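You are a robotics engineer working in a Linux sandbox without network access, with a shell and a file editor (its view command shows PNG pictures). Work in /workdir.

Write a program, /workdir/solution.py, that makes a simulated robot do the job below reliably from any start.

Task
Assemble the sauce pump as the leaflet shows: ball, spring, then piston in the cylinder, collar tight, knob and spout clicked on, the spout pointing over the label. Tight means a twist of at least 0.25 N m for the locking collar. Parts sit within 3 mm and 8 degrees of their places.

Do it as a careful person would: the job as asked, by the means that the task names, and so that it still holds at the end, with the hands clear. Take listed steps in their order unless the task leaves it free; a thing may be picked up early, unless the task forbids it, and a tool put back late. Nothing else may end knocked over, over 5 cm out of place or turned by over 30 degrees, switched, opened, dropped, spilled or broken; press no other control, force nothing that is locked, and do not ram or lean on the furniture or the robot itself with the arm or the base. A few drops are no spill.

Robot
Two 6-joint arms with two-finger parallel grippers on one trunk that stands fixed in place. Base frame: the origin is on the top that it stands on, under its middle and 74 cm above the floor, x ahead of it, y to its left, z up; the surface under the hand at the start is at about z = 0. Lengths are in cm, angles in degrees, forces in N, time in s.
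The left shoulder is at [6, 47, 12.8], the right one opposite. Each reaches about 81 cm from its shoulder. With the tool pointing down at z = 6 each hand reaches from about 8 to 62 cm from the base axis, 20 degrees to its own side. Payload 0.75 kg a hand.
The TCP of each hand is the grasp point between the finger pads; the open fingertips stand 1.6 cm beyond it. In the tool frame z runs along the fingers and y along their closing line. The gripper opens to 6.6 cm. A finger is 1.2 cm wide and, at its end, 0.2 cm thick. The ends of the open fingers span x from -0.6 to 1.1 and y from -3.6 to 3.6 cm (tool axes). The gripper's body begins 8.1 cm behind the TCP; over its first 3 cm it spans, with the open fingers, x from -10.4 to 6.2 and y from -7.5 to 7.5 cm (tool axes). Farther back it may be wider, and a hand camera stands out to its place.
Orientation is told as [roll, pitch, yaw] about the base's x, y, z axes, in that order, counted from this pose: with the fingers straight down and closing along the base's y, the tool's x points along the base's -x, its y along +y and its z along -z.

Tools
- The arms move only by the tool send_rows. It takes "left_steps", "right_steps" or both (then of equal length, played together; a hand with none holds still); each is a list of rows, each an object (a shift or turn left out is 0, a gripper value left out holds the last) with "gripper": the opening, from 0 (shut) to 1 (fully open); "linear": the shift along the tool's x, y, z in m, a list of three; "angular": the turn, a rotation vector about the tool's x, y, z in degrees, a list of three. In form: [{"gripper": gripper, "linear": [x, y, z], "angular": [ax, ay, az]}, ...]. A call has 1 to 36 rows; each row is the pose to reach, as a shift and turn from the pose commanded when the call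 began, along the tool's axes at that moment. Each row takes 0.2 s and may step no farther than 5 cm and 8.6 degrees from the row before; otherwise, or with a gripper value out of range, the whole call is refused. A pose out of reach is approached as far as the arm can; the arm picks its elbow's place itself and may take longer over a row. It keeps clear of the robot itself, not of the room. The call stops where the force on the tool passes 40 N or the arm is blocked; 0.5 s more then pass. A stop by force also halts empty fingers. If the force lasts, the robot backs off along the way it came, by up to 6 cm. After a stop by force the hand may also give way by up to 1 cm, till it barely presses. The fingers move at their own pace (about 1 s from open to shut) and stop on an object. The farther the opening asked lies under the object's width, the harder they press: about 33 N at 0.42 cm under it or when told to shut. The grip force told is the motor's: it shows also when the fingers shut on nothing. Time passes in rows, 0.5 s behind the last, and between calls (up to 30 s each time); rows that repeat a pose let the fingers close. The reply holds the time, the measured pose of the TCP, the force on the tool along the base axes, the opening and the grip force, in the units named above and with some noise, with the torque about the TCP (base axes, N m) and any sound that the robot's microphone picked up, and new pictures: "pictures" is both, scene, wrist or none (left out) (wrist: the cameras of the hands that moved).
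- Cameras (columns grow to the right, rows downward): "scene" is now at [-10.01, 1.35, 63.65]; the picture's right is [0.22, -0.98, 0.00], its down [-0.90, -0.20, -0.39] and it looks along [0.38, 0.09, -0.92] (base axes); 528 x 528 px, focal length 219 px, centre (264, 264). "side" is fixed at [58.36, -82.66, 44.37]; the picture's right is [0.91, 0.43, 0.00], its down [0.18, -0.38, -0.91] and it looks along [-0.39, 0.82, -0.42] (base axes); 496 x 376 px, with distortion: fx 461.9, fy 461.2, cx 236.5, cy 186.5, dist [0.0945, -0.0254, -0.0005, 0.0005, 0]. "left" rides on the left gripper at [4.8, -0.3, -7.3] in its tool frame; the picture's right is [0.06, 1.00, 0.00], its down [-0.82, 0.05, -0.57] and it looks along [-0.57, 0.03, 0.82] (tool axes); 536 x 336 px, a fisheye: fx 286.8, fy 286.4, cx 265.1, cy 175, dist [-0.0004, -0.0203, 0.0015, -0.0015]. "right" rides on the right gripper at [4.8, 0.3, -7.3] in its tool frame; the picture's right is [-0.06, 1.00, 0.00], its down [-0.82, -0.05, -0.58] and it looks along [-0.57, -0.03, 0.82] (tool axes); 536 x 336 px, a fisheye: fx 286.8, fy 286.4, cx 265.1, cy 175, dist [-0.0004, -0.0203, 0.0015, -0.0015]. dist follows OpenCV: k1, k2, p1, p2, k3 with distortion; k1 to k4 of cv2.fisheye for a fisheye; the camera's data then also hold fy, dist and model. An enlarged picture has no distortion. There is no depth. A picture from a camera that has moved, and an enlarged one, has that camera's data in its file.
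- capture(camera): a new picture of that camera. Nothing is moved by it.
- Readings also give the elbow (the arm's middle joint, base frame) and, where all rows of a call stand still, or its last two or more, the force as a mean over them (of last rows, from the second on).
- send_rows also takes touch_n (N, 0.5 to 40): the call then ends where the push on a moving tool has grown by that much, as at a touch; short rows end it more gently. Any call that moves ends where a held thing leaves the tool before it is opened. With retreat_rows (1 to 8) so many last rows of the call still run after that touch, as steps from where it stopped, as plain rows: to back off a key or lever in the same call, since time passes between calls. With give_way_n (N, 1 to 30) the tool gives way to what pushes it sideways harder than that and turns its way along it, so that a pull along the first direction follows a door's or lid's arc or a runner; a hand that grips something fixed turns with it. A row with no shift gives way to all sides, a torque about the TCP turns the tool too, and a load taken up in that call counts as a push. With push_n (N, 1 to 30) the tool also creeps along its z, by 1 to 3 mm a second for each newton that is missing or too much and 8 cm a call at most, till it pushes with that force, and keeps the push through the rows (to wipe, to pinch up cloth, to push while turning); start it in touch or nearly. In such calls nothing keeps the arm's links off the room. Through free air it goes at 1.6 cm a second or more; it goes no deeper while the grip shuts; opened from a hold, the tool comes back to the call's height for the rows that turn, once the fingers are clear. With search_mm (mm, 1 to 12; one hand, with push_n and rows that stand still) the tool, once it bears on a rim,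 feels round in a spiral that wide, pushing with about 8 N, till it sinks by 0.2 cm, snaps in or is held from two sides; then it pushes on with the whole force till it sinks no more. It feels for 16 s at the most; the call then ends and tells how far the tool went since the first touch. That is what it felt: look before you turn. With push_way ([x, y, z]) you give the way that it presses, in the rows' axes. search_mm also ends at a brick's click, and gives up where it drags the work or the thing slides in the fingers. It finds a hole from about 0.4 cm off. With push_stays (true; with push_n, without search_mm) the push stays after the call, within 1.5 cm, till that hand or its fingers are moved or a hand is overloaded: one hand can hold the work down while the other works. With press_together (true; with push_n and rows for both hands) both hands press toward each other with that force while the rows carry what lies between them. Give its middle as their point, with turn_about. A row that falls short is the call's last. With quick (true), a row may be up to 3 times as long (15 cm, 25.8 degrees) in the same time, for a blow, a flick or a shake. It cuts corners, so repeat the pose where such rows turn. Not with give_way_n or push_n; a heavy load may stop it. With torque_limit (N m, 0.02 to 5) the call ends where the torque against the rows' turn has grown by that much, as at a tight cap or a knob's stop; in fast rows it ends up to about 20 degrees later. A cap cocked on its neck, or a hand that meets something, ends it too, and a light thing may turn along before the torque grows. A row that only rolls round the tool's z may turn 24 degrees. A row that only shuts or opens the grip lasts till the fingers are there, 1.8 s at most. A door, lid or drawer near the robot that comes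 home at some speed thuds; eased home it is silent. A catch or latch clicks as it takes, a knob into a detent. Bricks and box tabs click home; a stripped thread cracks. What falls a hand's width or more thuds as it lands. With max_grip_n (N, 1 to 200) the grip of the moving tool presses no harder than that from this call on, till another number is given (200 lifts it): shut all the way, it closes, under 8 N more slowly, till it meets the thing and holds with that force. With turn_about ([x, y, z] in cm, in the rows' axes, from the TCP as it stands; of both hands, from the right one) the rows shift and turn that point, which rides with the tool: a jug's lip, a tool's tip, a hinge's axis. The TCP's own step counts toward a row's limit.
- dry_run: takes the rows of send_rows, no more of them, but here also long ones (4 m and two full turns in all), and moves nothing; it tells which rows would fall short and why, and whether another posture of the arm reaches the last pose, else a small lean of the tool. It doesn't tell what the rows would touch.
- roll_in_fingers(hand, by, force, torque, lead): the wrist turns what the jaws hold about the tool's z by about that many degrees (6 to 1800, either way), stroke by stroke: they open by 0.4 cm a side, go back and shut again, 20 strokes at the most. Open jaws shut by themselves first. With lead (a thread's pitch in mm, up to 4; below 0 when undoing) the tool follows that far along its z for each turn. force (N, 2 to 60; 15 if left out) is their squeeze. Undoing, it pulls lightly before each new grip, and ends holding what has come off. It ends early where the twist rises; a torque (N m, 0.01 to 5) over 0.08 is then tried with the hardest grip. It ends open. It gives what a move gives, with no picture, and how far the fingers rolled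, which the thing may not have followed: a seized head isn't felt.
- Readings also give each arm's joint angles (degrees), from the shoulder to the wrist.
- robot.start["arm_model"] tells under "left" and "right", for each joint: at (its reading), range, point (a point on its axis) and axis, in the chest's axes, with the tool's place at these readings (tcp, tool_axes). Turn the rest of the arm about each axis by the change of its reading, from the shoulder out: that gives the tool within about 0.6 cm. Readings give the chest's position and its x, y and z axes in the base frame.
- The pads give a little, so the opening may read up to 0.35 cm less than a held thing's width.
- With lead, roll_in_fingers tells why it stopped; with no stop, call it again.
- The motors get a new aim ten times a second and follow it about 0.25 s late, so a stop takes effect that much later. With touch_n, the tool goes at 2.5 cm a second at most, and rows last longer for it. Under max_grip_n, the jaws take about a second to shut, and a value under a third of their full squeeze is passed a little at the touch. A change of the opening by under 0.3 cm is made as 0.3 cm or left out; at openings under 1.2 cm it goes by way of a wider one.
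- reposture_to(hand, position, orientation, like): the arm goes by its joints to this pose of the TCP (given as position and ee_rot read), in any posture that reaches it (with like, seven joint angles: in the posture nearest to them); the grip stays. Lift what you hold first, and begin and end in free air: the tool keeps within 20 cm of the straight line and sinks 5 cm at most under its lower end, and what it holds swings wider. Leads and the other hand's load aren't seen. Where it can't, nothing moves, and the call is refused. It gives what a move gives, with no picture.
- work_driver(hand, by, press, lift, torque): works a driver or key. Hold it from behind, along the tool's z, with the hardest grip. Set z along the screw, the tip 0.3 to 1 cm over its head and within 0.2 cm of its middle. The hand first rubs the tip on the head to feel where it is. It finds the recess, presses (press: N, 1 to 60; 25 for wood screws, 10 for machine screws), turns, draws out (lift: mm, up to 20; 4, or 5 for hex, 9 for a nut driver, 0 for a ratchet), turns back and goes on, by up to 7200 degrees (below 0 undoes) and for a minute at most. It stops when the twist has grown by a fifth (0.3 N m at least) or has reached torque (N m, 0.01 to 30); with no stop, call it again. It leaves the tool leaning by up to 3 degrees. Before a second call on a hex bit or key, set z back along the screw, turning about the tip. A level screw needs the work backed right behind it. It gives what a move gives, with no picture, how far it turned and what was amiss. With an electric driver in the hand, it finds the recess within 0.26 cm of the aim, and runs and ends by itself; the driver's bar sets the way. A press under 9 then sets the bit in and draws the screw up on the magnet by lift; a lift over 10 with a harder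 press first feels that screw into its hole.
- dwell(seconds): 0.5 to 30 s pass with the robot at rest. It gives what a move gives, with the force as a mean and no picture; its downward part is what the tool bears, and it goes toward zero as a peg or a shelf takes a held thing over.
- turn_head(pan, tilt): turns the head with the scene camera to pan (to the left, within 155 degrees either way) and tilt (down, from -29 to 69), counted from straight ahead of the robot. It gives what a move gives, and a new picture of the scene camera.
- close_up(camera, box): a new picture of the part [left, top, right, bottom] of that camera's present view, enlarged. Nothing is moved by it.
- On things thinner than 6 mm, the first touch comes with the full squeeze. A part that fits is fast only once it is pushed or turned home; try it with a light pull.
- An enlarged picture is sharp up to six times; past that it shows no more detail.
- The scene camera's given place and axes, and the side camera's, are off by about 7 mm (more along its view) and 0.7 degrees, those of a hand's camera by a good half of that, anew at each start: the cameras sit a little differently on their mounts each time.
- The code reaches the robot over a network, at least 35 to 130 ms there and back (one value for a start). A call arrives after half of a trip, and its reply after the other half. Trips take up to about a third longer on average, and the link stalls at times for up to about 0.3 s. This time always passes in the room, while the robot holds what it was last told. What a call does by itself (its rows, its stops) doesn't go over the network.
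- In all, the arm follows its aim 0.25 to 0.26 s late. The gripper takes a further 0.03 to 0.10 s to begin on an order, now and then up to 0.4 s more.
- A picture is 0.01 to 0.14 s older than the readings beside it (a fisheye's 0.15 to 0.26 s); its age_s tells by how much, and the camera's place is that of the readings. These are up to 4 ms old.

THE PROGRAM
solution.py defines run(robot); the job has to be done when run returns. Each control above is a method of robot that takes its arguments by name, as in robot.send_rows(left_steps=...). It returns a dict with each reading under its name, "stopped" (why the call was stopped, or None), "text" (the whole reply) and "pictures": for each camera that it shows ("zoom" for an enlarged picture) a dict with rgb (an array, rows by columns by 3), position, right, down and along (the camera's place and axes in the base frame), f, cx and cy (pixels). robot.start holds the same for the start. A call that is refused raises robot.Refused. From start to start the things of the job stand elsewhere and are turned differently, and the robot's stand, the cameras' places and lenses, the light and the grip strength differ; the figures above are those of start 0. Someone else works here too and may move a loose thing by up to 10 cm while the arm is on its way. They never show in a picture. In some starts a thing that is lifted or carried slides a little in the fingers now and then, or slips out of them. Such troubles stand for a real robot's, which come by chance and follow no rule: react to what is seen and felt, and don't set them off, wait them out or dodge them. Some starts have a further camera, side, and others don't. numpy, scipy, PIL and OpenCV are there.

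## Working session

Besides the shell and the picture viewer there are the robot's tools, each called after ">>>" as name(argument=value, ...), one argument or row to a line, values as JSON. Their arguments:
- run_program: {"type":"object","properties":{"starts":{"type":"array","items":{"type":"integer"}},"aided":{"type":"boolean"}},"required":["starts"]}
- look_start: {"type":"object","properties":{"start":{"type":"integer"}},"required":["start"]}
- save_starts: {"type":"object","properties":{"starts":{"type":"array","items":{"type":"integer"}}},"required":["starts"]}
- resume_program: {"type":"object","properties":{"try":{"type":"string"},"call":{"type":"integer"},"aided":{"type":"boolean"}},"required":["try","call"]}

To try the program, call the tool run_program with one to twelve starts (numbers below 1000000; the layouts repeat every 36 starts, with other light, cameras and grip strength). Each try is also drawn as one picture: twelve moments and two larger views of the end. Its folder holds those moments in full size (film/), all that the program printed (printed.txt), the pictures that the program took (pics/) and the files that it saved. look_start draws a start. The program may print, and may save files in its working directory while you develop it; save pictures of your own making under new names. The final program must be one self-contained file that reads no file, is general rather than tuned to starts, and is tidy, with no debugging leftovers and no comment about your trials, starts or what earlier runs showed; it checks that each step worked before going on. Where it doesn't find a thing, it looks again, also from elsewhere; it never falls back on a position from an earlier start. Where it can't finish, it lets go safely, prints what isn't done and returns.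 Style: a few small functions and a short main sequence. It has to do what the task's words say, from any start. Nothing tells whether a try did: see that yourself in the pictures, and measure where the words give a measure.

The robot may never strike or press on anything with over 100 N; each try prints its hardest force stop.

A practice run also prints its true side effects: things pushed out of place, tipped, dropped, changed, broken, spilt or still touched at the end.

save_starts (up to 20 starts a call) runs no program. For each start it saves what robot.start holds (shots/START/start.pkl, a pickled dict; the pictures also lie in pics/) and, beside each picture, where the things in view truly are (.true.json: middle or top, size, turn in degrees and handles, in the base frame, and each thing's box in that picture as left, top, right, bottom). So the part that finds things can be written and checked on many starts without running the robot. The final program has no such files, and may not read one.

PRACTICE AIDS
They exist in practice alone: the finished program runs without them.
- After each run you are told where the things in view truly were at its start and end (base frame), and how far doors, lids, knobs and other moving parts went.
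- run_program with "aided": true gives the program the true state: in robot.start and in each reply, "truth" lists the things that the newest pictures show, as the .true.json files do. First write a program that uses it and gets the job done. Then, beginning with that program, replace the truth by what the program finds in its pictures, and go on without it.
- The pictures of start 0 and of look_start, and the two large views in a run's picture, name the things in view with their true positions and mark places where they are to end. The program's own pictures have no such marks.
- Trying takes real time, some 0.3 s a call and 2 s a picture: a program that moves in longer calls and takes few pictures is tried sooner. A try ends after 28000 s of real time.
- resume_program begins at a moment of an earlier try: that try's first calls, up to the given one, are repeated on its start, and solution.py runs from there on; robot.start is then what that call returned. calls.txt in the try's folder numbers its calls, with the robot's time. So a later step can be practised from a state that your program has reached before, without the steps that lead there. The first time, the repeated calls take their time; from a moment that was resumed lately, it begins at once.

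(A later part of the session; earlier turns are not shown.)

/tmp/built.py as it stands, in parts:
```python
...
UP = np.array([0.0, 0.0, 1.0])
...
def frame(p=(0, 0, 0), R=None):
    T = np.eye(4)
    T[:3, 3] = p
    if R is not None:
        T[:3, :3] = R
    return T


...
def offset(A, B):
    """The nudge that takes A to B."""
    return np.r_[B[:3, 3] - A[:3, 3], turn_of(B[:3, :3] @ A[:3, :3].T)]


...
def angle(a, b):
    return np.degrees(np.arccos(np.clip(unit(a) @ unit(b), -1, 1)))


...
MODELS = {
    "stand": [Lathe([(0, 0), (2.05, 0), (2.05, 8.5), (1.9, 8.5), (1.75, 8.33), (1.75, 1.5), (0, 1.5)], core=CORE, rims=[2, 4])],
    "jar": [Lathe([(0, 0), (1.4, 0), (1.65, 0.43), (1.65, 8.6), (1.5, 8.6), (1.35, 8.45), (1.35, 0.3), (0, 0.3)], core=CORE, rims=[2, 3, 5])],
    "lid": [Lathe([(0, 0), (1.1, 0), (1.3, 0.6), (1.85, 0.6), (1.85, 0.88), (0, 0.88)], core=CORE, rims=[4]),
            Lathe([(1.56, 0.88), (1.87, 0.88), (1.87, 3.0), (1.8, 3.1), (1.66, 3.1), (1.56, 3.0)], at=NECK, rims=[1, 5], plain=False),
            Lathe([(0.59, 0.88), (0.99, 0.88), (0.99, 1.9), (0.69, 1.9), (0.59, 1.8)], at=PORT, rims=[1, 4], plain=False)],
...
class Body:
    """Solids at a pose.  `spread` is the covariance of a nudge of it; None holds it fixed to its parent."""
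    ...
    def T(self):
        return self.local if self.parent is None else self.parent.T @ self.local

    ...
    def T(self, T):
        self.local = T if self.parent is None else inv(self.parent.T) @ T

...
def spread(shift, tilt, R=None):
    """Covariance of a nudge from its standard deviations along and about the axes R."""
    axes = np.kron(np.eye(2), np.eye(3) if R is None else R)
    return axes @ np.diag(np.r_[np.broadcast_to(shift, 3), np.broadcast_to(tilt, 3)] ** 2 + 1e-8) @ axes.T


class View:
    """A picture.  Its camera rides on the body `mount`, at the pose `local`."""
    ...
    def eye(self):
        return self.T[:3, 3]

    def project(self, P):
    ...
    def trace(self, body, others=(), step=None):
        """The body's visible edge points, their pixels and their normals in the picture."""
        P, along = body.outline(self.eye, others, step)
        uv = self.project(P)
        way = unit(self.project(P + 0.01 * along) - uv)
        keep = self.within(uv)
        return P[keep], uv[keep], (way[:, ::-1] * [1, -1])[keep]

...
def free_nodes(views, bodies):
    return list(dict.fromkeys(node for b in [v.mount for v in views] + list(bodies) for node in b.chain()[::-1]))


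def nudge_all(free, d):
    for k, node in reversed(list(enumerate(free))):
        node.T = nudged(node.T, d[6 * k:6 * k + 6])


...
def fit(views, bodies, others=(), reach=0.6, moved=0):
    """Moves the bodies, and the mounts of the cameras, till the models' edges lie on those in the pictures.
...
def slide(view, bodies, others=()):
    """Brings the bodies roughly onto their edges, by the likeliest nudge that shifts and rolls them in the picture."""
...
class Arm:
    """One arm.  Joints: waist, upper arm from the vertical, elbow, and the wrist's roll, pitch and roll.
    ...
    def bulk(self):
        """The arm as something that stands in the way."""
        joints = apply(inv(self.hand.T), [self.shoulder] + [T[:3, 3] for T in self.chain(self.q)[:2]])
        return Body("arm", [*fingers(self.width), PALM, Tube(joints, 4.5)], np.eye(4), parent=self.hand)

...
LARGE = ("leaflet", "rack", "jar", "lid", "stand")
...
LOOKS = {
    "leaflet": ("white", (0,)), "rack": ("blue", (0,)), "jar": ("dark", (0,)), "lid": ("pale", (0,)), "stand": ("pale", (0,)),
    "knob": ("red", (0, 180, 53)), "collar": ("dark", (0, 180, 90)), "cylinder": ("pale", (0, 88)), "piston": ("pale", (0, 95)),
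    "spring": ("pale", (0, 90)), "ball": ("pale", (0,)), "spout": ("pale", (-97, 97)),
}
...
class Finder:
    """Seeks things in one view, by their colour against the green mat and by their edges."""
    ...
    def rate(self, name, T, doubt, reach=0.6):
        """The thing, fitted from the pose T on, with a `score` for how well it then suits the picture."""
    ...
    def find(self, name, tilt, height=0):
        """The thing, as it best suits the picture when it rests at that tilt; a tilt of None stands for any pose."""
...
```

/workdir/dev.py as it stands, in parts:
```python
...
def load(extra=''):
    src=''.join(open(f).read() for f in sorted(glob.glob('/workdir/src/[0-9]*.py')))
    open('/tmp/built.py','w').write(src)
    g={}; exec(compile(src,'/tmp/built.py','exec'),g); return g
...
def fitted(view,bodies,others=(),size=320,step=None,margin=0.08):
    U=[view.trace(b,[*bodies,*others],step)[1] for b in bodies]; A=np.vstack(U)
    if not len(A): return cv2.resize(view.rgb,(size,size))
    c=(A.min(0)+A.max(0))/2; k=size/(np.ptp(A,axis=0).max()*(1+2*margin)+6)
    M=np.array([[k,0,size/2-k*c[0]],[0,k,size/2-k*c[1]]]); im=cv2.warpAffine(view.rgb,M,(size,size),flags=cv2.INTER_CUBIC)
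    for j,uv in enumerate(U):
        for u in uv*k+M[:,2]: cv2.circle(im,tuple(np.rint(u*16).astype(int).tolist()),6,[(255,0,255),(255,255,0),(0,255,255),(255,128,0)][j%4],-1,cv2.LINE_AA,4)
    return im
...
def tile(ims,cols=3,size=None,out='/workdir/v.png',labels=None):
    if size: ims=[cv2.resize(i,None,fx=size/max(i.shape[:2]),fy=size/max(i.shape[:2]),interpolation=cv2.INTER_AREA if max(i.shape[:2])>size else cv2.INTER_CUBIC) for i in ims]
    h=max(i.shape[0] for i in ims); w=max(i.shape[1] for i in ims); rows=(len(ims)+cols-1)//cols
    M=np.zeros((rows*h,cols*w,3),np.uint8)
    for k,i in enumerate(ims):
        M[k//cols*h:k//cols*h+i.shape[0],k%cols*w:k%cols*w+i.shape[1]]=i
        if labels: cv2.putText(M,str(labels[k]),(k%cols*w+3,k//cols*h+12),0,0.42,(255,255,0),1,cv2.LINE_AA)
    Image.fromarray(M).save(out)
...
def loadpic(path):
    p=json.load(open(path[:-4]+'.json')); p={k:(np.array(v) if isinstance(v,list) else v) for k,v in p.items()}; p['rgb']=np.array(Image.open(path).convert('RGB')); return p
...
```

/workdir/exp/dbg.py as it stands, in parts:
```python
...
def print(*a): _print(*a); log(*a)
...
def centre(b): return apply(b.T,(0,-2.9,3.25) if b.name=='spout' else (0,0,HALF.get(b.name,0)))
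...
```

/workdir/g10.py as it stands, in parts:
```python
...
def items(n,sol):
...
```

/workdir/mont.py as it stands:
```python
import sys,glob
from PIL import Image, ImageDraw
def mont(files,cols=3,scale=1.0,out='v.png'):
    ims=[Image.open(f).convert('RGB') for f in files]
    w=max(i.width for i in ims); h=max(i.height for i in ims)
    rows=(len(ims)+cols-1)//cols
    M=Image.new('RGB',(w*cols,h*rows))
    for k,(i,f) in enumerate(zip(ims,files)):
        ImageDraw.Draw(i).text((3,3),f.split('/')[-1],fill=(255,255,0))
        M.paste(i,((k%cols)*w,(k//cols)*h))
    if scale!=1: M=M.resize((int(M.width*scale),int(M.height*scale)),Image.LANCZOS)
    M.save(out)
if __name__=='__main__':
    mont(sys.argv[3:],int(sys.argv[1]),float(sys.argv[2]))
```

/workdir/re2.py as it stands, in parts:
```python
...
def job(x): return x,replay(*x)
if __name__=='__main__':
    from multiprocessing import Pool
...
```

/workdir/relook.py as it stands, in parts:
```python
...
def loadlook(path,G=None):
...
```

```bash
cd /workdir && grep -n "insert" runs/048_start40/log.txt | grep look | cut -c1-330 | tail -12; grep -n "pick piston" runs/048_start40/log.txt;  grep -n "insert" runs/048_start46/log.txt | grep look | grep piston | cut -c1-330 | head -4
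```

```text
174: look21 #178 insert r ok hand[-0.14 -0.02 -0.05 -0.24  0.27  0.26] lid:0.76/488[0.1  0.51 0.03]t0/0 jar:0.73/11[0.17 0.49 0.01]t0/0 stand:0.65/351[ 0.21  0.48 -0.04]t0/0 cylinder:0.78/520[ 0.12  0.42 -0.2 ]t1/1
179: look22 #184 insert r ok hand[-0.01  0.01 -0.    0.1  -0.21  0.02] cylinder:0.77/518[ 0.13  0.43 -0.11]t0/0 lid:0.78/408[0.14 0.5  0.04]t0/0 jar:0.69/11[0.18 0.48 0.02]t0/0 stand:0.53/256[ 0.22  0.48 -0.03]t0/0
231: look26 #234 insert r ok hand[-0.12 -0.03  0.11 -0.17  0.08 -0.09] cylinder:0.67/420[0.13 0.47 0.02]t0/0 lid:0.74/232[0.08 0.5  0.02]t0/0 jar:0.70/11[0.13 0.46 0.01]t0/0 stand:0.60/252[ 0.18  0.46 -0.04]t0/0 ball:0.82/68[ 0.14  0.56 -0.06]t0/3
235: look27 #239 insert r ok hand[-0.1  -0.04 -0.03 -0.12  0.16  0.03] ball:0.81/66[ 0.12  0.52 -0.04]t0/3 cylinder:0.63/255[0.13 0.43 0.02]t0/0 lid:0.79/172[0.08 0.46 0.02]t0/0 jar:0.71/11[0.14 0.42 0.  ]t0/0 stand:0.63/252[ 0.19  0.41 -0.04]t0/0
265: look31 #267 insert r ok hand[-0.13 -0.02  0.07  0.02  0.13  0.04] cylinder:0.70/348[ 0.2   0.44 -0.01]t0/0 lid:0.75/304[0.13 0.47 0.01]t0/0 jar:0.71/11[ 0.19  0.44 -0.01]t0/0 stand:0.62/252[ 0.24  0.43 -0.05]t0/0 spring:0.50/206[0.08 0.5  0.  ]t1/1
271: look32 #274 insert r ok hand[-0.06 -0.04  0.01 -0.08  0.04 -0.08] spring:0.48/205[ 0.05  0.52 -0.15]t1/2 cylinder:0.66/337[ 0.18  0.46 -0.03]t0/0 lid:0.74/228[ 0.1   0.49 -0.  ]t1/0 jar:0.74/10[ 0.16  0.45 -0.02]t0/0 stand:0.60/252[ 0.21  0.45 -0.06]t0/0
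307: look36 #308 insert r FAIL hand[-0.07 -0.01 -0.05 -0.   -0.01 -0.  ] cylinder:0.65/349[ 0.25  0.63 -0.04]t0/0 lid:0.78/358[ 0.08  0.56 -0.01]t0/0 jar:0.64/11[ 0.14  0.5  -0.02]t0/0 stand:0.55/256[ 0.19  0.49 -0.07]t0/0 piston:0.37/374[-0.01  0.49  0.  ]t0/0
333: look37 #330 insert r FAIL hand[-0.07 -0.01 -0.06 -0.   -0.01 -0.  ] cylinder:0.62/292[ 0.25  0.63 -0.04]t0/0 lid:0.77/350[ 0.08  0.56 -0.01]t0/0 jar:0.76/10[ 0.14  0.5  -0.02]t0/0 stand:0.58/252[ 0.19  0.49 -0.07]t0/0 piston:0.27/374[ 0.06  0.54 -0.  ]t1/0
359: look38 #352 insert r FAIL hand[-0.06  0.   -0.03 -0.   -0.   -0.  ] cylinder:0.62/303[ 0.25  0.63 -0.04]t0/0 lid:0.77/352[ 0.08  0.56 -0.01]t0/0 jar:0.77/10[ 0.14  0.5  -0.02]t0/0 stand:0.55/257[ 0.19  0.49 -0.07]t0/0 piston:0.26/377[0.07 0.55 0.02]t1/1
412: look42 #400 insert r FAIL hand[-0.06  0.08 -0.04 -0.   -0.01 -0.  ] cylinder:0.62/300[ 0.25  0.63 -0.04]t0/0 lid:0.78/351[ 0.08  0.56 -0.01]t0/0 jar:0.63/10[ 0.14  0.5  -0.02]t0/0 stand:0.61/252[ 0.19  0.49 -0.07]t0/0 piston:0.27/379[-0.1   0.47  0.11]t0/1
438: look43 #422 insert r FAIL hand[-0.04  0.   -0.05 -0.   -0.   -0.  ] cylinder:0.61/319[ 0.25  0.63 -0.04]t0/0 lid:0.79/350[ 0.08  0.56 -0.01]t0/0 jar:0.71/10[ 0.14  0.5  -0.02]t0/0 stand:0.59/256[ 0.19  0.49 -0.07]t0/0 piston:0.29/366[-0.08  0.37  0.11]t1/0
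464: look44 #444 insert r FAIL hand[-0.06 -0.01 -0.05 -0.   -0.01 -0.  ] cylinder:0.62/311[ 0.25  0.63 -0.04]t0/0 lid:0.78/348[ 0.08  0.56 -0.01]t0/0 jar:0.76/10[ 0.14  0.5  -0.02]t0/0 stand:0.55/253[ 0.19  0.49 -0.07]t0/0 piston:0.30/370[-0.04  0.46  0.12]t0/0
289:  pick piston right seat cost 0.6 w0.98 lean 0 [47. 31. 83.  0. 65. 49.]
395:  pick piston right seat cost 0.5 w0.98 lean 0 [59. 32. 81.  0. 66.  1.]
328: look35 #330 insert r FAIL hand[-0.   -0.1  -0.05  0.    0.   -0.  ] cylinder:0.62/279[-0.6   0.71 -0.02]t0/0 lid:0.71/374[-0.63  0.72 -0.  ]t0/0 jar:0.69/8[-0.55  0.68 -0.03]t0/0 stand:0.58/195[-0.56  0.72 -0.08]t0/0 piston:0.25/381[-0.76  0.67  0.06]t0/0
354: look36 #352 insert r FAIL hand[-0.   -0.06 -0.07  0.    0.   -0.  ] cylinder:0.58/296[-0.6   0.71 -0.02]t0/0 lid:0.70/381[-0.63  0.72 -0.  ]t0/0 jar:0.68/7[-0.55  0.68 -0.03]t0/0 stand:0.58/195[-0.56  0.72 -0.08]t0/0 piston:0.24/383[-0.73  0.55  0.  ]t1/1
380: look37 #374 insert r FAIL hand[ 0.   -0.1  -0.02  0.    0.   -0.  ] cylinder:0.61/290[-0.6   0.71 -0.02]t0/0 lid:0.71/374[-0.63  0.72 -0.  ]t0/0 jar:0.67/7[-0.55  0.68 -0.03]t0/0 stand:0.59/195[-0.56  0.72 -0.08]t0/0 piston:0.27/369[-0.66  0.66  0.02]t0/0
438: look41 #427 insert r ok hand[ 0.12 -0.11 -0.13 -0.   -0.54  0.04] cylinder:0.65/371[-0.46  0.75 -0.01]t0/0 lid:0.73/422[-0.47  0.73  0.01]t0/0 jar:0.69/8[-0.45  0.72 -0.02]t0/0 stand:0.59/250[-0.46  0.76 -0.08]t0/0 piston:0.70/379[-0.53  0.7  -0.03]t0/0
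```

```bash
cd /workdir && cat dev.py; cat > re5.py <<'EOF'
from re2 import *
def setup(hp):
    view,groups,bodies,others,d=loadlook(hp.replace('head','look')); h=pickle.load(open(hp,'rb')); pic=dict(h['pic']); pic['rgb']=cv2.imdecode(pic['rgb'],1)
    part=next(b for b in bodies if b.parent is view.mount); hosts=[b for b in bodies if b is not part]
    hv=View(pic,Body('head',[],h['head'],spread([0.2,0.2,0.6],0.1,h['head'][:3,:3])),np.eye(4))
    a=Arm.__new__(Arm); a.hand=view.mount; a.q=h['q']; a.width=d['pre']['hands'][d['arm']][1]; a.shoulder=np.array([6,47 if d['arm']=='left' else -47,12.8]); a.links=LINKS
    return view,hv,groups,bodies,others+[a.bulk()],part,hosts,d
def draw(v,bs,al,name):
    im=v.rgb.copy()
    for j,b in enumerate(bs):
        for u in v.trace(b,al)[1]: cv2.circle(im,tuple(np.rint(u*16).astype(int).tolist()),12,[(255,0,255),(255,255,0),(0,255,255),(255,128,0),(0,255,0)][j%5],-1,cv2.LINE_AA,4)
    cv2.imwrite(name,im[...,::-1])
if __name__=='__main__':
  for i,hp in enumerate(sys.argv[1:]):
    for var in ('hand','both','noslide'):
        view,hv,groups,bodies,others,part,hosts,d=setup(hp); al=bodies+others; T0=part.T.copy()
        if var=='hand': draw(view,bodies,al,f'/tmp/a{i}_0.png')
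        views=[view] if var=='hand' else [view,hv]
        for v,g in itertools.product(views,groups):
            if g[-1].name in LARGE or v is view and var!='noslide': slide(v,g,al); print('   slide',g[0].name,offset(T0,part.T).round(2))
        if var=='hand': draw(view,bodies,al,f'/tmp/a{i}_1.png')
        fit(views,bodies,others)
        if var=='both': draw(view,bodies,al,f'/tmp/a{i}_2.png')
        print(hp,var,round(part.match,2),part.seen,offset(T0,part.T).round(2))
EOF
OMP_NUM_THREADS=1 python3 re5.py runs/048_start40/head036.pkl runs/048_start46/head035.pkl && python3 mont.py 3 0.7 /tmp/a0_0.png /tmp/a0_1.png /tmp/a0_2.png /tmp/a1_0.png /tmp/a1_1.png /tmp/a1_2.png
```

```text
import glob,pickle,json,sys,os
def load(extra=''):
    src=''.join(open(f).read() for f in sorted(glob.glob('/workdir/src/[0-9]*.py')))
    open('/tmp/built.py','w').write(src)
    g={}; exec(compile(src,'/tmp/built.py','exec'),g); return g
globals().update({k:v for k,v in load().items() if not k.startswith('__')})
from PIL import Image
NAMES={'sauce pump stand':'stand','sauce jar':'jar','pump lid':'lid','pump cylinder':'cylinder','valve ball':'ball','pump spring':'spring','pump piston':'piston','locking collar':'collar','plunger knob':'knob','pump spout':'spout','leaflet':'leaflet'}
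def camT(pic):
    R=np.column_stack([pic['right'],pic['down'],pic['along']]); u,s,vt=np.linalg.svd(R)
    return frame(pic['position'],u@vt)
def fitted(view,bodies,others=(),size=320,step=None,margin=0.08):
    U=[view.trace(b,[*bodies,*others],step)[1] for b in bodies]; A=np.vstack(U)
    if not len(A): return cv2.resize(view.rgb,(size,size))
    c=(A.min(0)+A.max(0))/2; k=size/(np.ptp(A,axis=0).max()*(1+2*margin)+6)
    M=np.array([[k,0,size/2-k*c[0]],[0,k,size/2-k*c[1]]]); im=cv2.warpAffine(view.rgb,M,(size,size),flags=cv2.INTER_CUBIC)
    for j,uv in enumerate(U):
        for u in uv*k+M[:,2]: cv2.circle(im,tuple(np.rint(u*16).astype(int).tolist()),6,[(255,0,255),(255,255,0),(0,255,255),(255,128,0)][j%4],-1,cv2.LINE_AA,4)
    return im
def overlay(view,bodies,others=(),scale=1,crop=False,step=None):
    im=cv2.resize(view.rgb,None,fx=scale,fy=scale,interpolation=cv2.INTER_CUBIC); U=[]
    for b in bodies:
        P,uv,n=view.trace(b,[*bodies,*others],step); U.append(uv)
        for u in (uv+0.5)*scale-0.5: cv2.circle(im,tuple(np.rint(u*16).astype(int).tolist()),12,(255,0,255),-1,cv2.LINE_AA,4)
    if crop and len(np.vstack(U)):
        U=np.vstack(U); a=np.maximum((U.min(0)-12)*scale,0).astype(int); b=((U.max(0)+12)*scale).astype(int); im=im[a[1]:b[1],a[0]:b[0]]
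    return im
def tile(ims,cols=3,size=None,out='/workdir/v.png',labels=None):
    if size: ims=[cv2.resize(i,None,fx=size/max(i.shape[:2]),fy=size/max(i.shape[:2]),interpolation=cv2.INTER_AREA if max(i.shape[:2])>size else cv2.INTER_CUBIC) for i in ims]
    h=max(i.shape[0] for i in ims); w=max(i.shape[1] for i in ims); rows=(len(ims)+cols-1)//cols
    M=np.zeros((rows*h,cols*w,3),np.uint8)
    for k,i in enumerate(ims):
        M[k//cols*h:k//cols*h+i.shape[0],k%cols*w:k%cols*w+i.shape[1]]=i
        if labels: cv2.putText(M,str(labels[k]),(k%cols*w+3,k//cols*h+12),0,0.42,(255,255,0),1,cv2.LINE_AA)
    Image.fromarray(M).save(out)
np.set_printoptions(precision=2,suppress=True,linewidth=170)
def rectify(view,T,xr,yr,k=60,grid=1.0):
    """plane spanned by T's first two axes; x right, y up"""
    xs=np.arange(xr[0],xr[1],1/k); ys=np.arange(yr[1],yr[0],-1/k); X,Y=np.meshgrid(xs,ys)
    uv=view.project(apply(T,np.stack([X,Y,0*X],-1))).astype(np.float32)
    im=cv2.remap(view.rgb,uv,None,cv2.INTER_CUBIC); o=im.copy()
    for x in np.arange(np.ceil(xr[0]),xr[1],grid): u=int(round((x-xr[0])*k)); cv2.line(o,(u,0),(u,im.shape[0]),(255,255,0),1); cv2.putText(im,f'{x:g}',(u+2,12),0,0.4,(255,255,255)); cv2.putText(o,f'{x:g}',(u+2,12),0,0.4,(255,255,255))
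    for y in np.arange(np.ceil(yr[0]),yr[1],grid): u=int(round((yr[1]-y)*k)); cv2.line(o,(0,u),(im.shape[1],u),(255,255,0),1); cv2.putText(im,f'{y:g}',(2,u-2),0,0.4,(255,255,255)); cv2.putText(o,f'{y:g}',(2,u-2),0,0.4,(255,255,255))
    return cv2.addWeighted(im,0.65,o,0.35,0)
def loadpic(path):
    p=json.load(open(path[:-4]+'.json')); p={k:(np.array(v) if isinstance(v,list) else v) for k,v in p.items()}; p['rgb']=np.array(Image.open(path).convert('RGB')); return p
def rotm(rpy): return Rotation.from_euler('xyz',rpy,degrees=True).as_matrix()@TOOL_DOWN
   slide cylinder [ 0.05  0.07  0.02  0.14 -0.11  0.01]
   slide piston [-0.46 -0.54 -0.34 -3.54  3.13  0.02]
runs/048_start40/head036.pkl hand 0.46 209 [-0.48 -0.42  0.02 -3.25  3.9   0.19]
   slide cylinder [ 0.05  0.07  0.02  0.14 -0.11  0.01]
   slide piston [-0.46 -0.54 -0.34 -3.54  3.13  0.02]
   slide cylinder [-0.46 -0.54 -0.34 -3.54  3.13  0.02]
runs/048_start40/head036.pkl both 0.31 373 [-0.47 -0.51 -0.07 -3.72  4.08  0.19]
   slide cylinder [ 0.05  0.07  0.02  0.14 -0.11  0.01]
   slide cylinder [ 0.05  0.07  0.02  0.14 -0.11  0.01]
runs/048_start40/head036.pkl noslide 0.69 374 [ 0.12 -0.01 -0.18 -0.28  0.22 -0.  ]
   slide cylinder [ 0.05 -0.08  0.   -0.15 -0.1   0.14]
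   slide piston [-0.36 -0.81 -0.32 -4.71  2.39  0.15]
runs/048_start46/head035.pkl hand 0.33 209 [-0.25 -0.47 -0.51 -1.74  1.26  0.11]
   slide cylinder [ 0.05 -0.08  0.   -0.15 -0.1   0.14]
   slide piston [-0.36 -0.81 -0.32 -4.71  2.39  0.15]
   slide cylinder [-0.36 -0.81 -0.32 -4.71  2.39  0.15]
runs/048_start46/head035.pkl both 0.24 379 [-0.16 -0.5  -0.43 -1.43  0.9   0.1 ]
   slide cylinder [ 0.05 -0.08  0.   -0.15 -0.1   0.14]
   slide cylinder [ 0.05 -0.08  0.   -0.15 -0.1   0.14]
runs/048_start46/head035.pkl noslide 0.64 373 [ 0.31  0.03 -0.06 -0.35 -0.49 -0.16]
```

View /workdir/v.png

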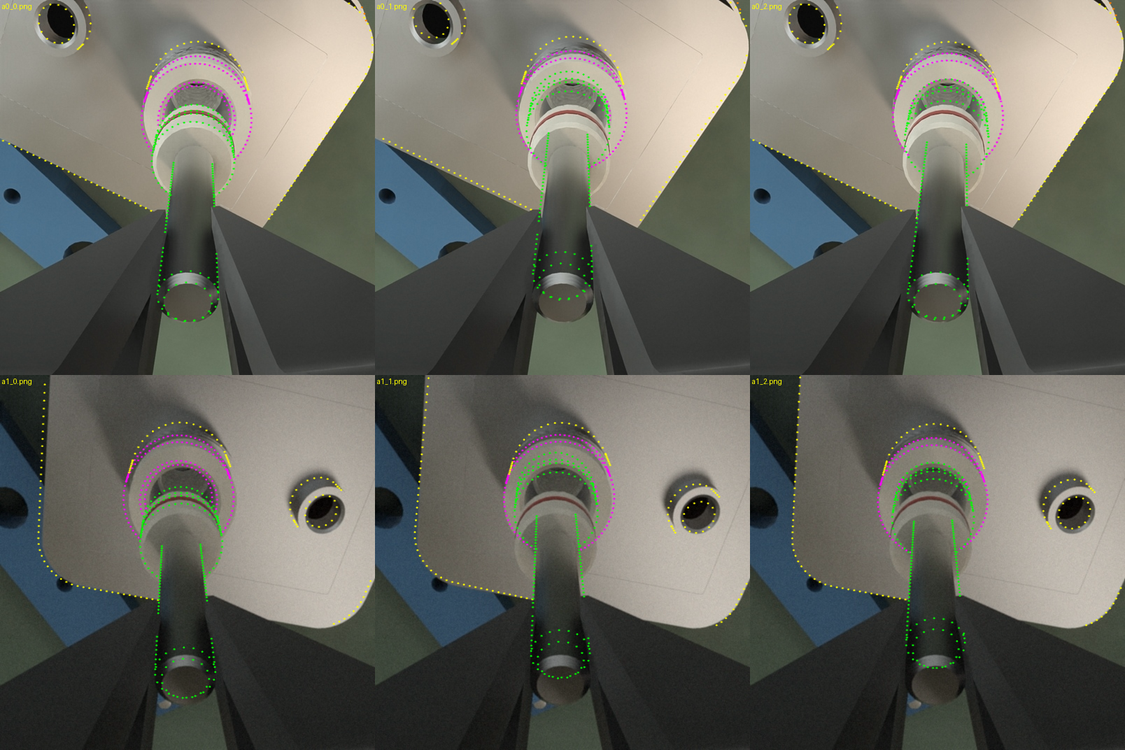

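```bash
cd /workdir && cat > re6.py <<'EOF'
from re5 import *
import time
def one(lp):
    hp=lp.replace('look','head'); 
    out=[]
    for guess in range(4):
        if os.path.exists(hp):
            view,hv,groups,bodies,others,part,hosts,d=setup(hp); views=[view,hv]
        else:
            view,groups,bodies,others,d=loadlook(lp); views=[view]; part=groups[-1][0]; hosts=[]
        if part.name in('spout','stand','rack') or part.name not in d['truth']: return None
        if not hosts and groups[0][-1].name in LARGE: return None
        al=bodies+others; free=free_nodes(views,bodies); rng=np.random.default_rng(guess); t0=time.process_time()
        jolt=np.hstack([1.5*(guess>1 and n is part)*np.linalg.cholesky(n.spread)@rng.standard_normal(6) for n in free]); nudge_all(free,jolt)
        for v,g in itertools.product(views,groups):
            if g[-1].name in LARGE or v is view and guess%2==0: slide(v,g,al)
        fit(views,bodies,others,moved=jolt)
        tr=d['truth']; e=(centre(part)-tr[part.name]['centre'])
        if hosts: e=e-(centre(hosts[0])-tr[hosts[0].name]['centre'])
        out.append((sum(g[0].match for g in groups),part.match,*e,angle(part.T[:3,2],UP)-tr[part.name]['tilt'],time.process_time()-t0))
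    return lp,part.name,len(groups) if hosts else 0,np.array(out)
if __name__=='__main__':
    from multiprocessing import Pool
    files=sorted(f for r in sys.argv[1:] for f in glob.glob(f'runs/{r}_start*/look*.pkl'))
    R=[r for r in Pool(2).imap(one,files,8) if r]
    pickle.dump(R,open('/tmp/re6.pkl','wb'))
EOF
cat > re6s.py <<'EOF'
import pickle,numpy as np,collections
R=pickle.load(open('/tmp/re6.pkl','rb')); S=collections.defaultdict(list)
for lp,n,g,X in R: S[n,g].append(X)
for k in sorted(S):
    s=f'{k[0]:9}{k[1]} n{len(S[k]):3} t{np.mean([X[0,-1] for X in S[k]]):.1f}'
    for m in (1,2,4):
        Y=np.array([X[X[:m,0].argmax()] for X in S[k]]); r=np.hypot(Y[:,2],Y[:,3])
        s+=f' | xy {np.sqrt((r**2).mean()):.2f} {r.max():.2f} z {Y[:,4].std():.2f} m {Y[:,1].min():.2f} {np.median(Y[:,1]):.2f}'
    print(s)
EOF
time OMP_NUM_THREADS=1 python3 re6.py 048 && python3 re6s.py
```

```text
multiprocessing.pool.RemoteTraceback: 
"""
Traceback (most recent call last):
  File "/workdir/re6.py", line 10, in one
    view,groups,bodies,others,d=loadlook(lp); views=[view]; part=groups[-1][0]; hosts=[]
                                ~~~~~~~~^^^^
  File "/workdir/relook.py", line 11, in loadlook
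    view=G['View'](pic,hand,d['local']); groups=[[things[n] for n in g] for g in d['groups']]
                                                  ~~~~~~^^^
KeyError: 'hand'
"""

The above exception was the direct cause of the following exception:

Traceback (most recent call last):
  File "/workdir/re6.py", line 25, in <module>
    R=[r for r in Pool(2).imap(one,files,8) if r]
                  ~~~~~~~~~~~~^^^^^^^^^^^^^
KeyError: 'hand'

real	0m36.234s
user	1m9.153s
sys	0m1.888s
```

```bash
cd /workdir && grep -n "survey #\|pick \|look[0-9]\|Trouble\|==" runs/048_start41/log.txt | grep -n "cylinder\|Trouble\|==" | cut -c1-330 | tail -32
```

```text
10:44:== bring_near True call 51 pics 18 clock 131.2 cpu 42
17:102:== put_in_jar True call 108 pics 25 clock 199.3 cpu 46 jar[21.9, 4.5, 5.7]y-167.0t0
24:147:== put_in_lid True call 152 pics 32 clock 267.0 cpu 50 lid[21.9, 4.7, 10.9]y-165.0t0
25:163:  pick cylinder right hand cost 12.7 w2.84 lean 8 [40. 31. 83.  1. 71. 57.]
26:167: look17 #176 close_on r FAIL hand[-0.02  0.01 -0.01 -0.    0.   -0.  ] cylinder:0.26/260[-3.54  2.1  -0.03]t142/0
27:176:    raise Trouble(f"the {part.name} is not where it was")
28:177:<run_path>.Trouble: the cylinder is not where it was
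29:179:Trouble: the cylinder is not where it was.
30:190:  survey # 194 leaflet:0.85 rack:0.78 stand:0.44[-0.6  0.4 -0.1] knob:0.73[-0.8  0.2 -0.1] collar:0.66[-0.6  0.  -0. ] spring:0.67[-0.2  0.5 -0.2] piston:0.60[-0.5  0.5 -0. ] ball:0.47[-0.4  0.5 -0. ] spout:0.41[-0.9  1.2  1.8] cylinder:0.47[-3.5  2.  -0.5]
31:201:  pick cylinder right hand cost 14.0 w2.84 lean 43 [  20.   22.  109.   56.   45. -114.]
32:206: look18 #214 close_on r ok hand[-0.02  0.1   0.05  0.07 -0.23  0.08] cylinder:0.50/216[-0.56  0.47 -0.04]t179/0
33:209: look19 #217 close_on r ok hand[-0.05  0.04 -0.19 -0.27  0.2   0.03] cylinder:0.54/233[-0.55  0.39  0.33]t179/0
34:221: look20 #229 hand_over r ok hand[-0.06  0.08  0.03 -0.01  0.01  0.01] cylinder:0.58/173[-0.72 -0.09 -0.49]t73/107
35:227: look21 #235 close_on l FAIL hand[ 0.01 -0.18  0.08 -0.01  0.   -0.01] cylinder:0.34/333[-0.62 -0.19 -1.09]t73/107
36:236:    raise Trouble(f"the {part.name} is not where it was")
37:237:<run_path>.Trouble: the cylinder is not where it was
38:239:Trouble: the cylinder is not where it was.
40:261:    raise Trouble(f"the {part.name} sits badly in the fingers")
41:262:<run_path>.Trouble: the cylinder sits badly in the fingers
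42:264:Trouble: the cylinder sits badly in the fingers.
44:281:    raise Trouble(f"the {part.name} sits badly in the fingers")
45:282:<run_path>.Trouble: the cylinder sits badly in the fingers
46:284:Trouble: the cylinder sits badly in the fingers.
48:301:    raise Trouble(f"the {part.name} sits badly in the fingers")
49:302:<run_path>.Trouble: the cylinder sits badly in the fingers
50:304:Trouble: the cylinder sits badly in the fingers.
52:321:    raise Trouble(f"the {part.name} sits badly in the fingers")
53:322:<run_path>.Trouble: the cylinder sits badly in the fingers
54:324:Trouble: the cylinder sits badly in the fingers.
55:325:== put_in_cylinder False call 300 pics 87 clock 484.1 cpu 75 cylinder[29.4, -55.7, 24.3]y157.0t51
57:334:== recover True call 315 pics 95 clock 494.0 cpu 76
58:335:== rest True call 315 pics 95 clock 494.0 cpu 76
```

```bash
cd /workdir && sed -i "s/^def one(lp):/def one(lp):\n    try: return one_(lp)\n    except KeyError: return None\ndef one_(lp):/" re6.py && time OMP_NUM_THREADS=1 python3 re6.py 048 && python3 re6s.py
```

```text
ball     1 n 11 t0.9 | xy 0.09 0.13 z 0.07 m 0.66 0.80 | xy 0.09 0.13 z 0.07 m 0.66 0.80 | xy 0.09 0.13 z 0.07 m 0.66 0.80
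ball     2 n 11 t1.0 | xy 0.10 0.16 z 0.18 m 0.66 0.74 | xy 0.10 0.16 z 0.19 m 0.66 0.74 | xy 0.10 0.16 z 0.18 m 0.66 0.74
collar   0 n 20 t0.1 | xy 0.84 1.59 z 0.01 m 0.61 0.72 | xy 0.83 1.59 z 0.01 m 0.61 0.72 | xy 0.83 1.59 z 0.01 m 0.61 0.72
collar   1 n 10 t1.1 | xy 0.11 0.19 z 0.05 m 0.64 0.70 | xy 0.11 0.19 z 0.05 m 0.64 0.70 | xy 0.11 0.19 z 0.05 m 0.64 0.70
collar   2 n 10 t1.3 | xy 0.17 0.28 z 0.31 m 0.61 0.68 | xy 0.17 0.28 z 0.31 m 0.61 0.68 | xy 0.18 0.29 z 0.29 m 0.62 0.69
cylinder 0 n 26 t0.1 | xy 1.13 3.99 z 0.12 m 0.26 0.78 | xy 1.13 3.99 z 0.10 m 0.26 0.78 | xy 1.13 3.99 z 0.10 m 0.26 0.78
cylinder 1 n 11 t1.0 | xy 0.07 0.11 z 0.06 m 0.65 0.74 | xy 0.07 0.11 z 0.06 m 0.65 0.74 | xy 0.07 0.11 z 0.06 m 0.65 0.74
cylinder 2 n 11 t1.1 | xy 0.14 0.25 z 0.17 m 0.65 0.73 | xy 0.14 0.25 z 0.17 m 0.65 0.73 | xy 0.13 0.25 z 0.17 m 0.65 0.73
jar      1 n 13 t0.5 | xy 0.12 0.20 z 0.13 m 0.51 0.59 | xy 0.12 0.20 z 0.13 m 0.51 0.59 | xy 0.12 0.20 z 0.12 m 0.51 0.59
jar      2 n 13 t0.6 | xy 0.15 0.27 z 0.13 m 0.53 0.59 | xy 0.15 0.27 z 0.13 m 0.53 0.59 | xy 0.14 0.28 z 0.12 m 0.53 0.59
knob     0 n 20 t0.1 | xy 0.94 1.61 z 0.01 m 0.80 0.87 | xy 0.94 1.68 z 0.01 m 0.80 0.87 | xy 0.95 1.68 z 0.01 m 0.80 0.87
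knob     1 n 10 t0.9 | xy 0.09 0.23 z 0.05 m 0.72 0.83 | xy 0.09 0.23 z 0.05 m 0.72 0.83 | xy 0.09 0.23 z 0.05 m 0.72 0.83
knob     2 n 10 t1.0 | xy 0.10 0.15 z 0.29 m 0.65 0.80 | xy 0.10 0.15 z 0.29 m 0.65 0.80 | xy 0.12 0.26 z 0.29 m 0.67 0.82
lid      1 n 12 t0.5 | xy 0.15 0.29 z 0.14 m 0.64 0.71 | xy 0.15 0.29 z 0.14 m 0.64 0.71 | xy 0.15 0.29 z 0.14 m 0.64 0.71
lid      2 n 12 t0.6 | xy 0.20 0.44 z 0.15 m 0.67 0.75 | xy 0.20 0.44 z 0.15 m 0.67 0.75 | xy 0.21 0.44 z 0.19 m 0.67 0.75
piston   0 n 27 t0.1 | xy 0.81 1.73 z 0.04 m 0.72 0.79 | xy 0.81 1.73 z 0.04 m 0.72 0.79 | xy 0.81 1.73 z 0.04 m 0.72 0.79
piston   1 n 10 t1.2 | xy 0.09 0.15 z 0.06 m 0.62 0.69 | xy 0.09 0.15 z 0.06 m 0.62 0.69 | xy 0.09 0.15 z 0.06 m 0.62 0.69
piston   2 n 19 t1.3 | xy 0.45 1.11 z 0.30 m 0.23 0.60 | xy 0.13 0.20 z 0.18 m 0.60 0.67 | xy 0.13 0.20 z 0.13 m 0.60 0.67
spring   0 n 16 t0.1 | xy 0.78 1.43 z 0.00 m 0.39 0.59 | xy 0.79 1.46 z 0.00 m 0.39 0.59 | xy 0.78 1.46 z 0.00 m 0.43 0.59
spring   1 n 11 t1.0 | xy 0.16 0.37 z 0.20 m 0.36 0.48 | xy 0.16 0.37 z 0.20 m 0.36 0.48 | xy 0.11 0.21 z 0.15 m 0.40 0.49
spring   2 n 11 t1.1 | xy 0.16 0.35 z 0.24 m 0.39 0.49 | xy 0.14 0.35 z 0.24 m 0.39 0.49 | xy 0.09 0.14 z 0.25 m 0.45 0.49
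real	6m34.744s
user	12m37.133s
sys	0m12.608s
```

```bash
cd /workdir && grep -n "survey #" runs/048_start41/log.txt | cut -c1-420; ls runs/048_start41 | head -80 | tr '\n' ' '; ls runs/048_start41/pics | head -30 | tr '\n' ' '; python3 mont.py 3 0.7 runs/048_start41/look017.jpg runs/048_start41/look018.jpg runs/048_start41/look019.jpg runs/048_start41/look020.jpg runs/048_start41/look021.jpg
```

```text
9:  survey # 17 leaflet:0.62 rack:0.55 jar:0.39[-0.5  0.5 -0. ] lid:0.73[-0.6  0.3 -0.1] stand:0.44[-0.6  0.3 -0.1] knob:0.74[-0.8  0.2 -0. ] collar:0.66[-0.6  0.  -0. ] spring:0.69[-0.2  0.5 -0.2] piston:0.65[-0.5  0.5 -0. ] ball:0.47[-0.4  0.6 -0. ] spout:0.39[-0.9  1.2  1.8] cylinder:0.48[-3.5  2.1 -0.2]
190:  survey # 194 leaflet:0.85 rack:0.78 stand:0.44[-0.6  0.4 -0.1] knob:0.73[-0.8  0.2 -0.1] collar:0.66[-0.6  0.  -0. ] spring:0.67[-0.2  0.5 -0.2] piston:0.60[-0.5  0.5 -0. ] ball:0.47[-0.4  0.5 -0. ] spout:0.41[-0.9  1.2  1.8] cylinder:0.47[-3.5  2.  -0.5]
252:  survey # 255 leaflet:0.89 rack:0.78 stand:0.44[-0.6  0.4 -0.1] knob:0.75[-0.8  0.2 -0.1] collar:0.66[-0.6  0.  -0. ] spring:0.67[-0.2  0.5 -0.2] piston:0.61[-0.5  0.5 -0. ] ball:0.44[-0.4  0.6 -0. ] spout:0.42[-0.9  1.2  1.8]
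272:  survey # 270 leaflet:0.89 rack:0.78 stand:0.44[-0.6  0.4 -0.1] knob:0.74[-0.8  0.2 -0.1] collar:0.66[-0.6  0.  -0. ] spring:0.68[-0.2  0.5 -0.2] piston:0.61[-0.5  0.5 -0. ] ball:0.43[-0.4  0.6 -0. ] spout:0.42[-0.9  1.2  1.8]
292:  survey # 285 leaflet:0.89 rack:0.78 stand:0.44[-0.6  0.4 -0.1] knob:0.75[-0.8  0.2 -0.1] collar:0.66[-0.6  0.  -0. ] spring:0.67[-0.2  0.5 -0.2] piston:0.58[-0.5  0.5 -0. ] ball:0.45[-0.4  0.6 -0. ] spout:0.41[-0.9  1.2  1.8]
312:  survey # 300 leaflet:0.89 rack:0.77 stand:0.44[-0.6  0.4 -0.1] knob:0.74[-0.8  0.2 -0.1] collar:0.65[-0.6  0.  -0. ] spring:0.67[-0.2  0.5 -0.2] piston:0.60[-0.5  0.5 -0. ] ball:0.45[-0.4  0.6 -0. ] spout:0.40[-0.9  1.2  1.8]
333:  survey # 315 leaflet:0.89 rack:0.77 stand:0.44[-0.6  0.4 -0.1] knob:0.74[-0.8  0.2 -0.1] collar:0.66[-0.6  0.  -0. ] spring:0.68[-0.2  0.5 -0.2] piston:0.63[-0.5  0.5 -0. ] ball:0.44[-0.4  0.6 -0. ] spout:0.40[-0.9  1.2  1.8]
calls.txt ck_bring_near.pkl ck_get_ready.pkl ck_put_in_cylinder.pkl ck_put_in_jar.pkl ck_put_in_lid.pkl ck_recover.pkl ck_rest.pkl film film.png head009.jpg head009.pkl head010.jpg head010.pkl head014.jpg head014.pkl head015.jpg head015.pkl joints.pkl log.txt look000.jpg look000.pkl look001.jpg look001.pkl look002.jpg look002.pkl look003.jpg look003.pkl look004.jpg look004.pkl look005.jpg look005.pkl look006.jpg look006.pkl look007.jpg look007.pkl look008.jpg look008.pkl look009.jpg look009.pkl look010.jpg look010.pkl look011.jpg look011.pkl look012.jpg look012.pkl look013.jpg look013.pkl look014.jpg look014.pkl look015.jpg look015.pkl look016.jpg look016.pkl look017.jpg look017.pkl look018.jpg look018.pkl look019.jpg look019.pkl look020.jpg look020.pkl look021.jpg look021.pkl pics printed.txt solution.py 000_left.json 000_left.png 000_right.json 000_right.png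 000_scene.json 000_scene.png 000_side.json 000_side.png 012_scene.json 012_scene.png 013_zoom.json 013_zoom.png 014_zoom.json 014_zoom.png 015_zoom.json 015_zoom.png 016_zoom.json 016_zoom.png 017_zoom.json 017_zoom.png 018_zoom.json 018_zoom.png 019_zoom.json 019_zoom.png 020_zoom.json 020_zoom.png 021_left.json 021_left.png 026_zoom.json 026_zoom.png 
```

View /workdir/v.png

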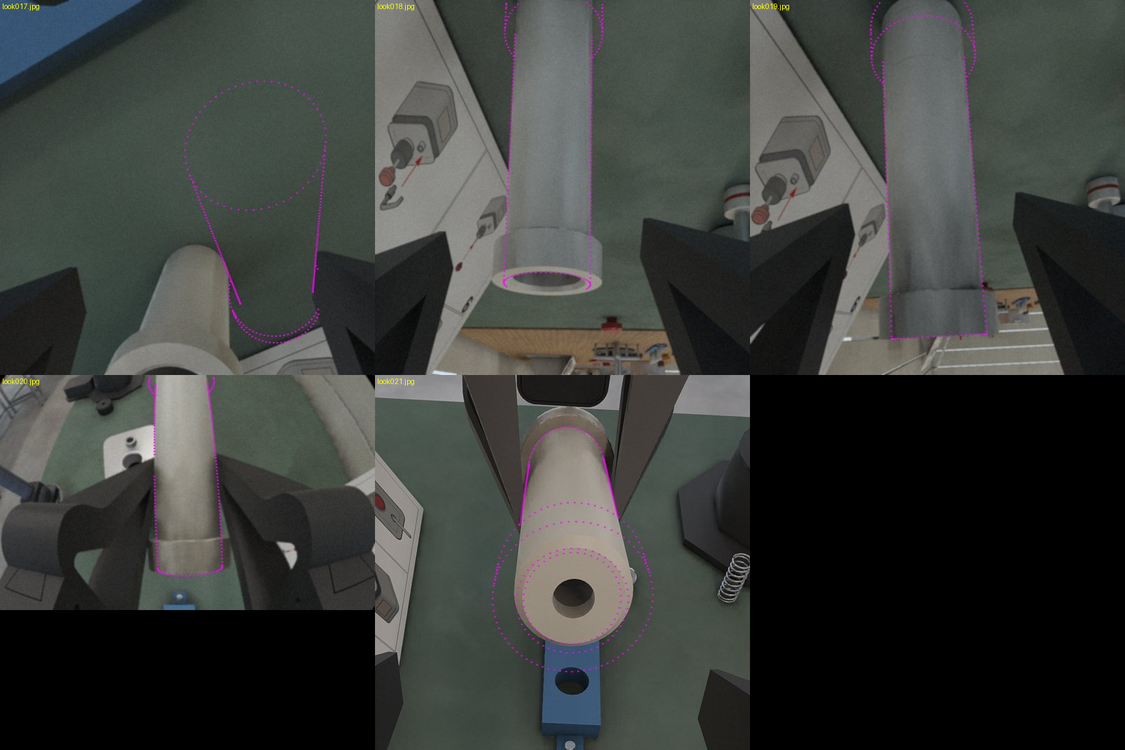

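View /workdir/runs/048_start41/pics/019_zoom.png

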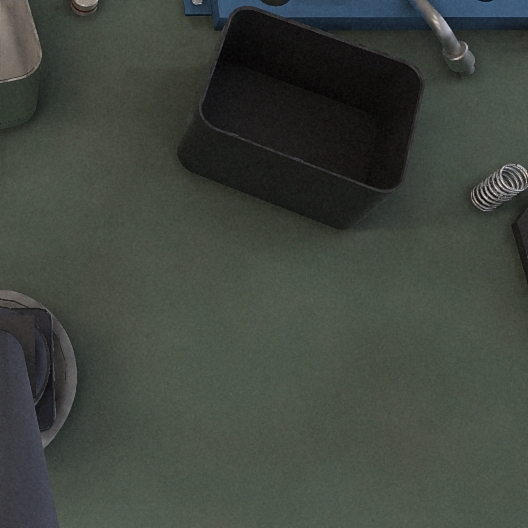

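```bash
cd /workdir && cat > sv1.py <<'EOF'
from dev import *
run=sys.argv[1]; name=sys.argv[2]; first=int(sys.argv[3])
d=pickle.load(open(f'runs/{run}/ck_get_ready.pkl','rb'))
files=sorted(glob.glob(f'runs/{run}/pics/*_zoom.png')); files=[f for f in files if int(os.path.basename(f)[:3])>=first][:8]
tiles=[loadpic(f) for f in files]
pic=dict(tiles[0],rgb=np.vstack([np.hstack([t['rgb'] for t in tiles[r*4:r*4+4]]) for r in (0,1)]))
head=Body('head',[],d['head']); view=View(pic,head,np.eye(4))
things={n:Body(n,MODELS[n],T,sp,step=st) for n,(T,sp,par,st) in d['things'].items()}
f=Finder(view,[b for n,b in things.items() if n in LARGE])
ims=[];lab=[]
for tilt in (*LOOKS[name][1],180,None):
    b=f.find(name,tilt); print(tilt,round(b.score,2),round(b.match,2),b.seen,b.middle,round(angle(b.T[:3,2],UP))); ims.append(fitted(view,[b],[things['leaflet']],size=300,margin=0.3)); lab.append(tilt)
if len(sys.argv)>4:
    b=f.rate(name,frame([float(x) for x in sys.argv[4:7]]),spread([0.5,0.5,0.04],[0.3,0.3,3])); print('given',round(b.score,2),round(b.match,2),b.seen,b.p); ims.append(fitted(view,[b],size=300,margin=0.3)); lab.append('given')
    uv=view.project(b.middle).astype(int); ims.append(cv2.cvtColor((255*f.paints['pale'][uv[1]-150:uv[1]+150,uv[0]-150:uv[0]+150]).astype(np.uint8),cv2.COLOR_GRAY2RGB)); lab.append('paint')
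tile(ims,3,labels=lab)
EOF
OMP_NUM_THREADS=1 python3 sv1.py 048_start41 cylinder 13 39.5 -22 0
```

```text
0 0.31 0.56 369 [ 39.7  -21.86   5.4 ] 0
88 0.37 0.4 159 [-4.32 -0.65  1.63] 88
180 0.39 0.44 283 [-2.83  2.27  5.4 ] 180
None 0.48 0.49 283 [ 36.58 -20.34   5.22] 143
given 0.31 0.56 369 [ 39.71 -21.86  -0.  ]
```

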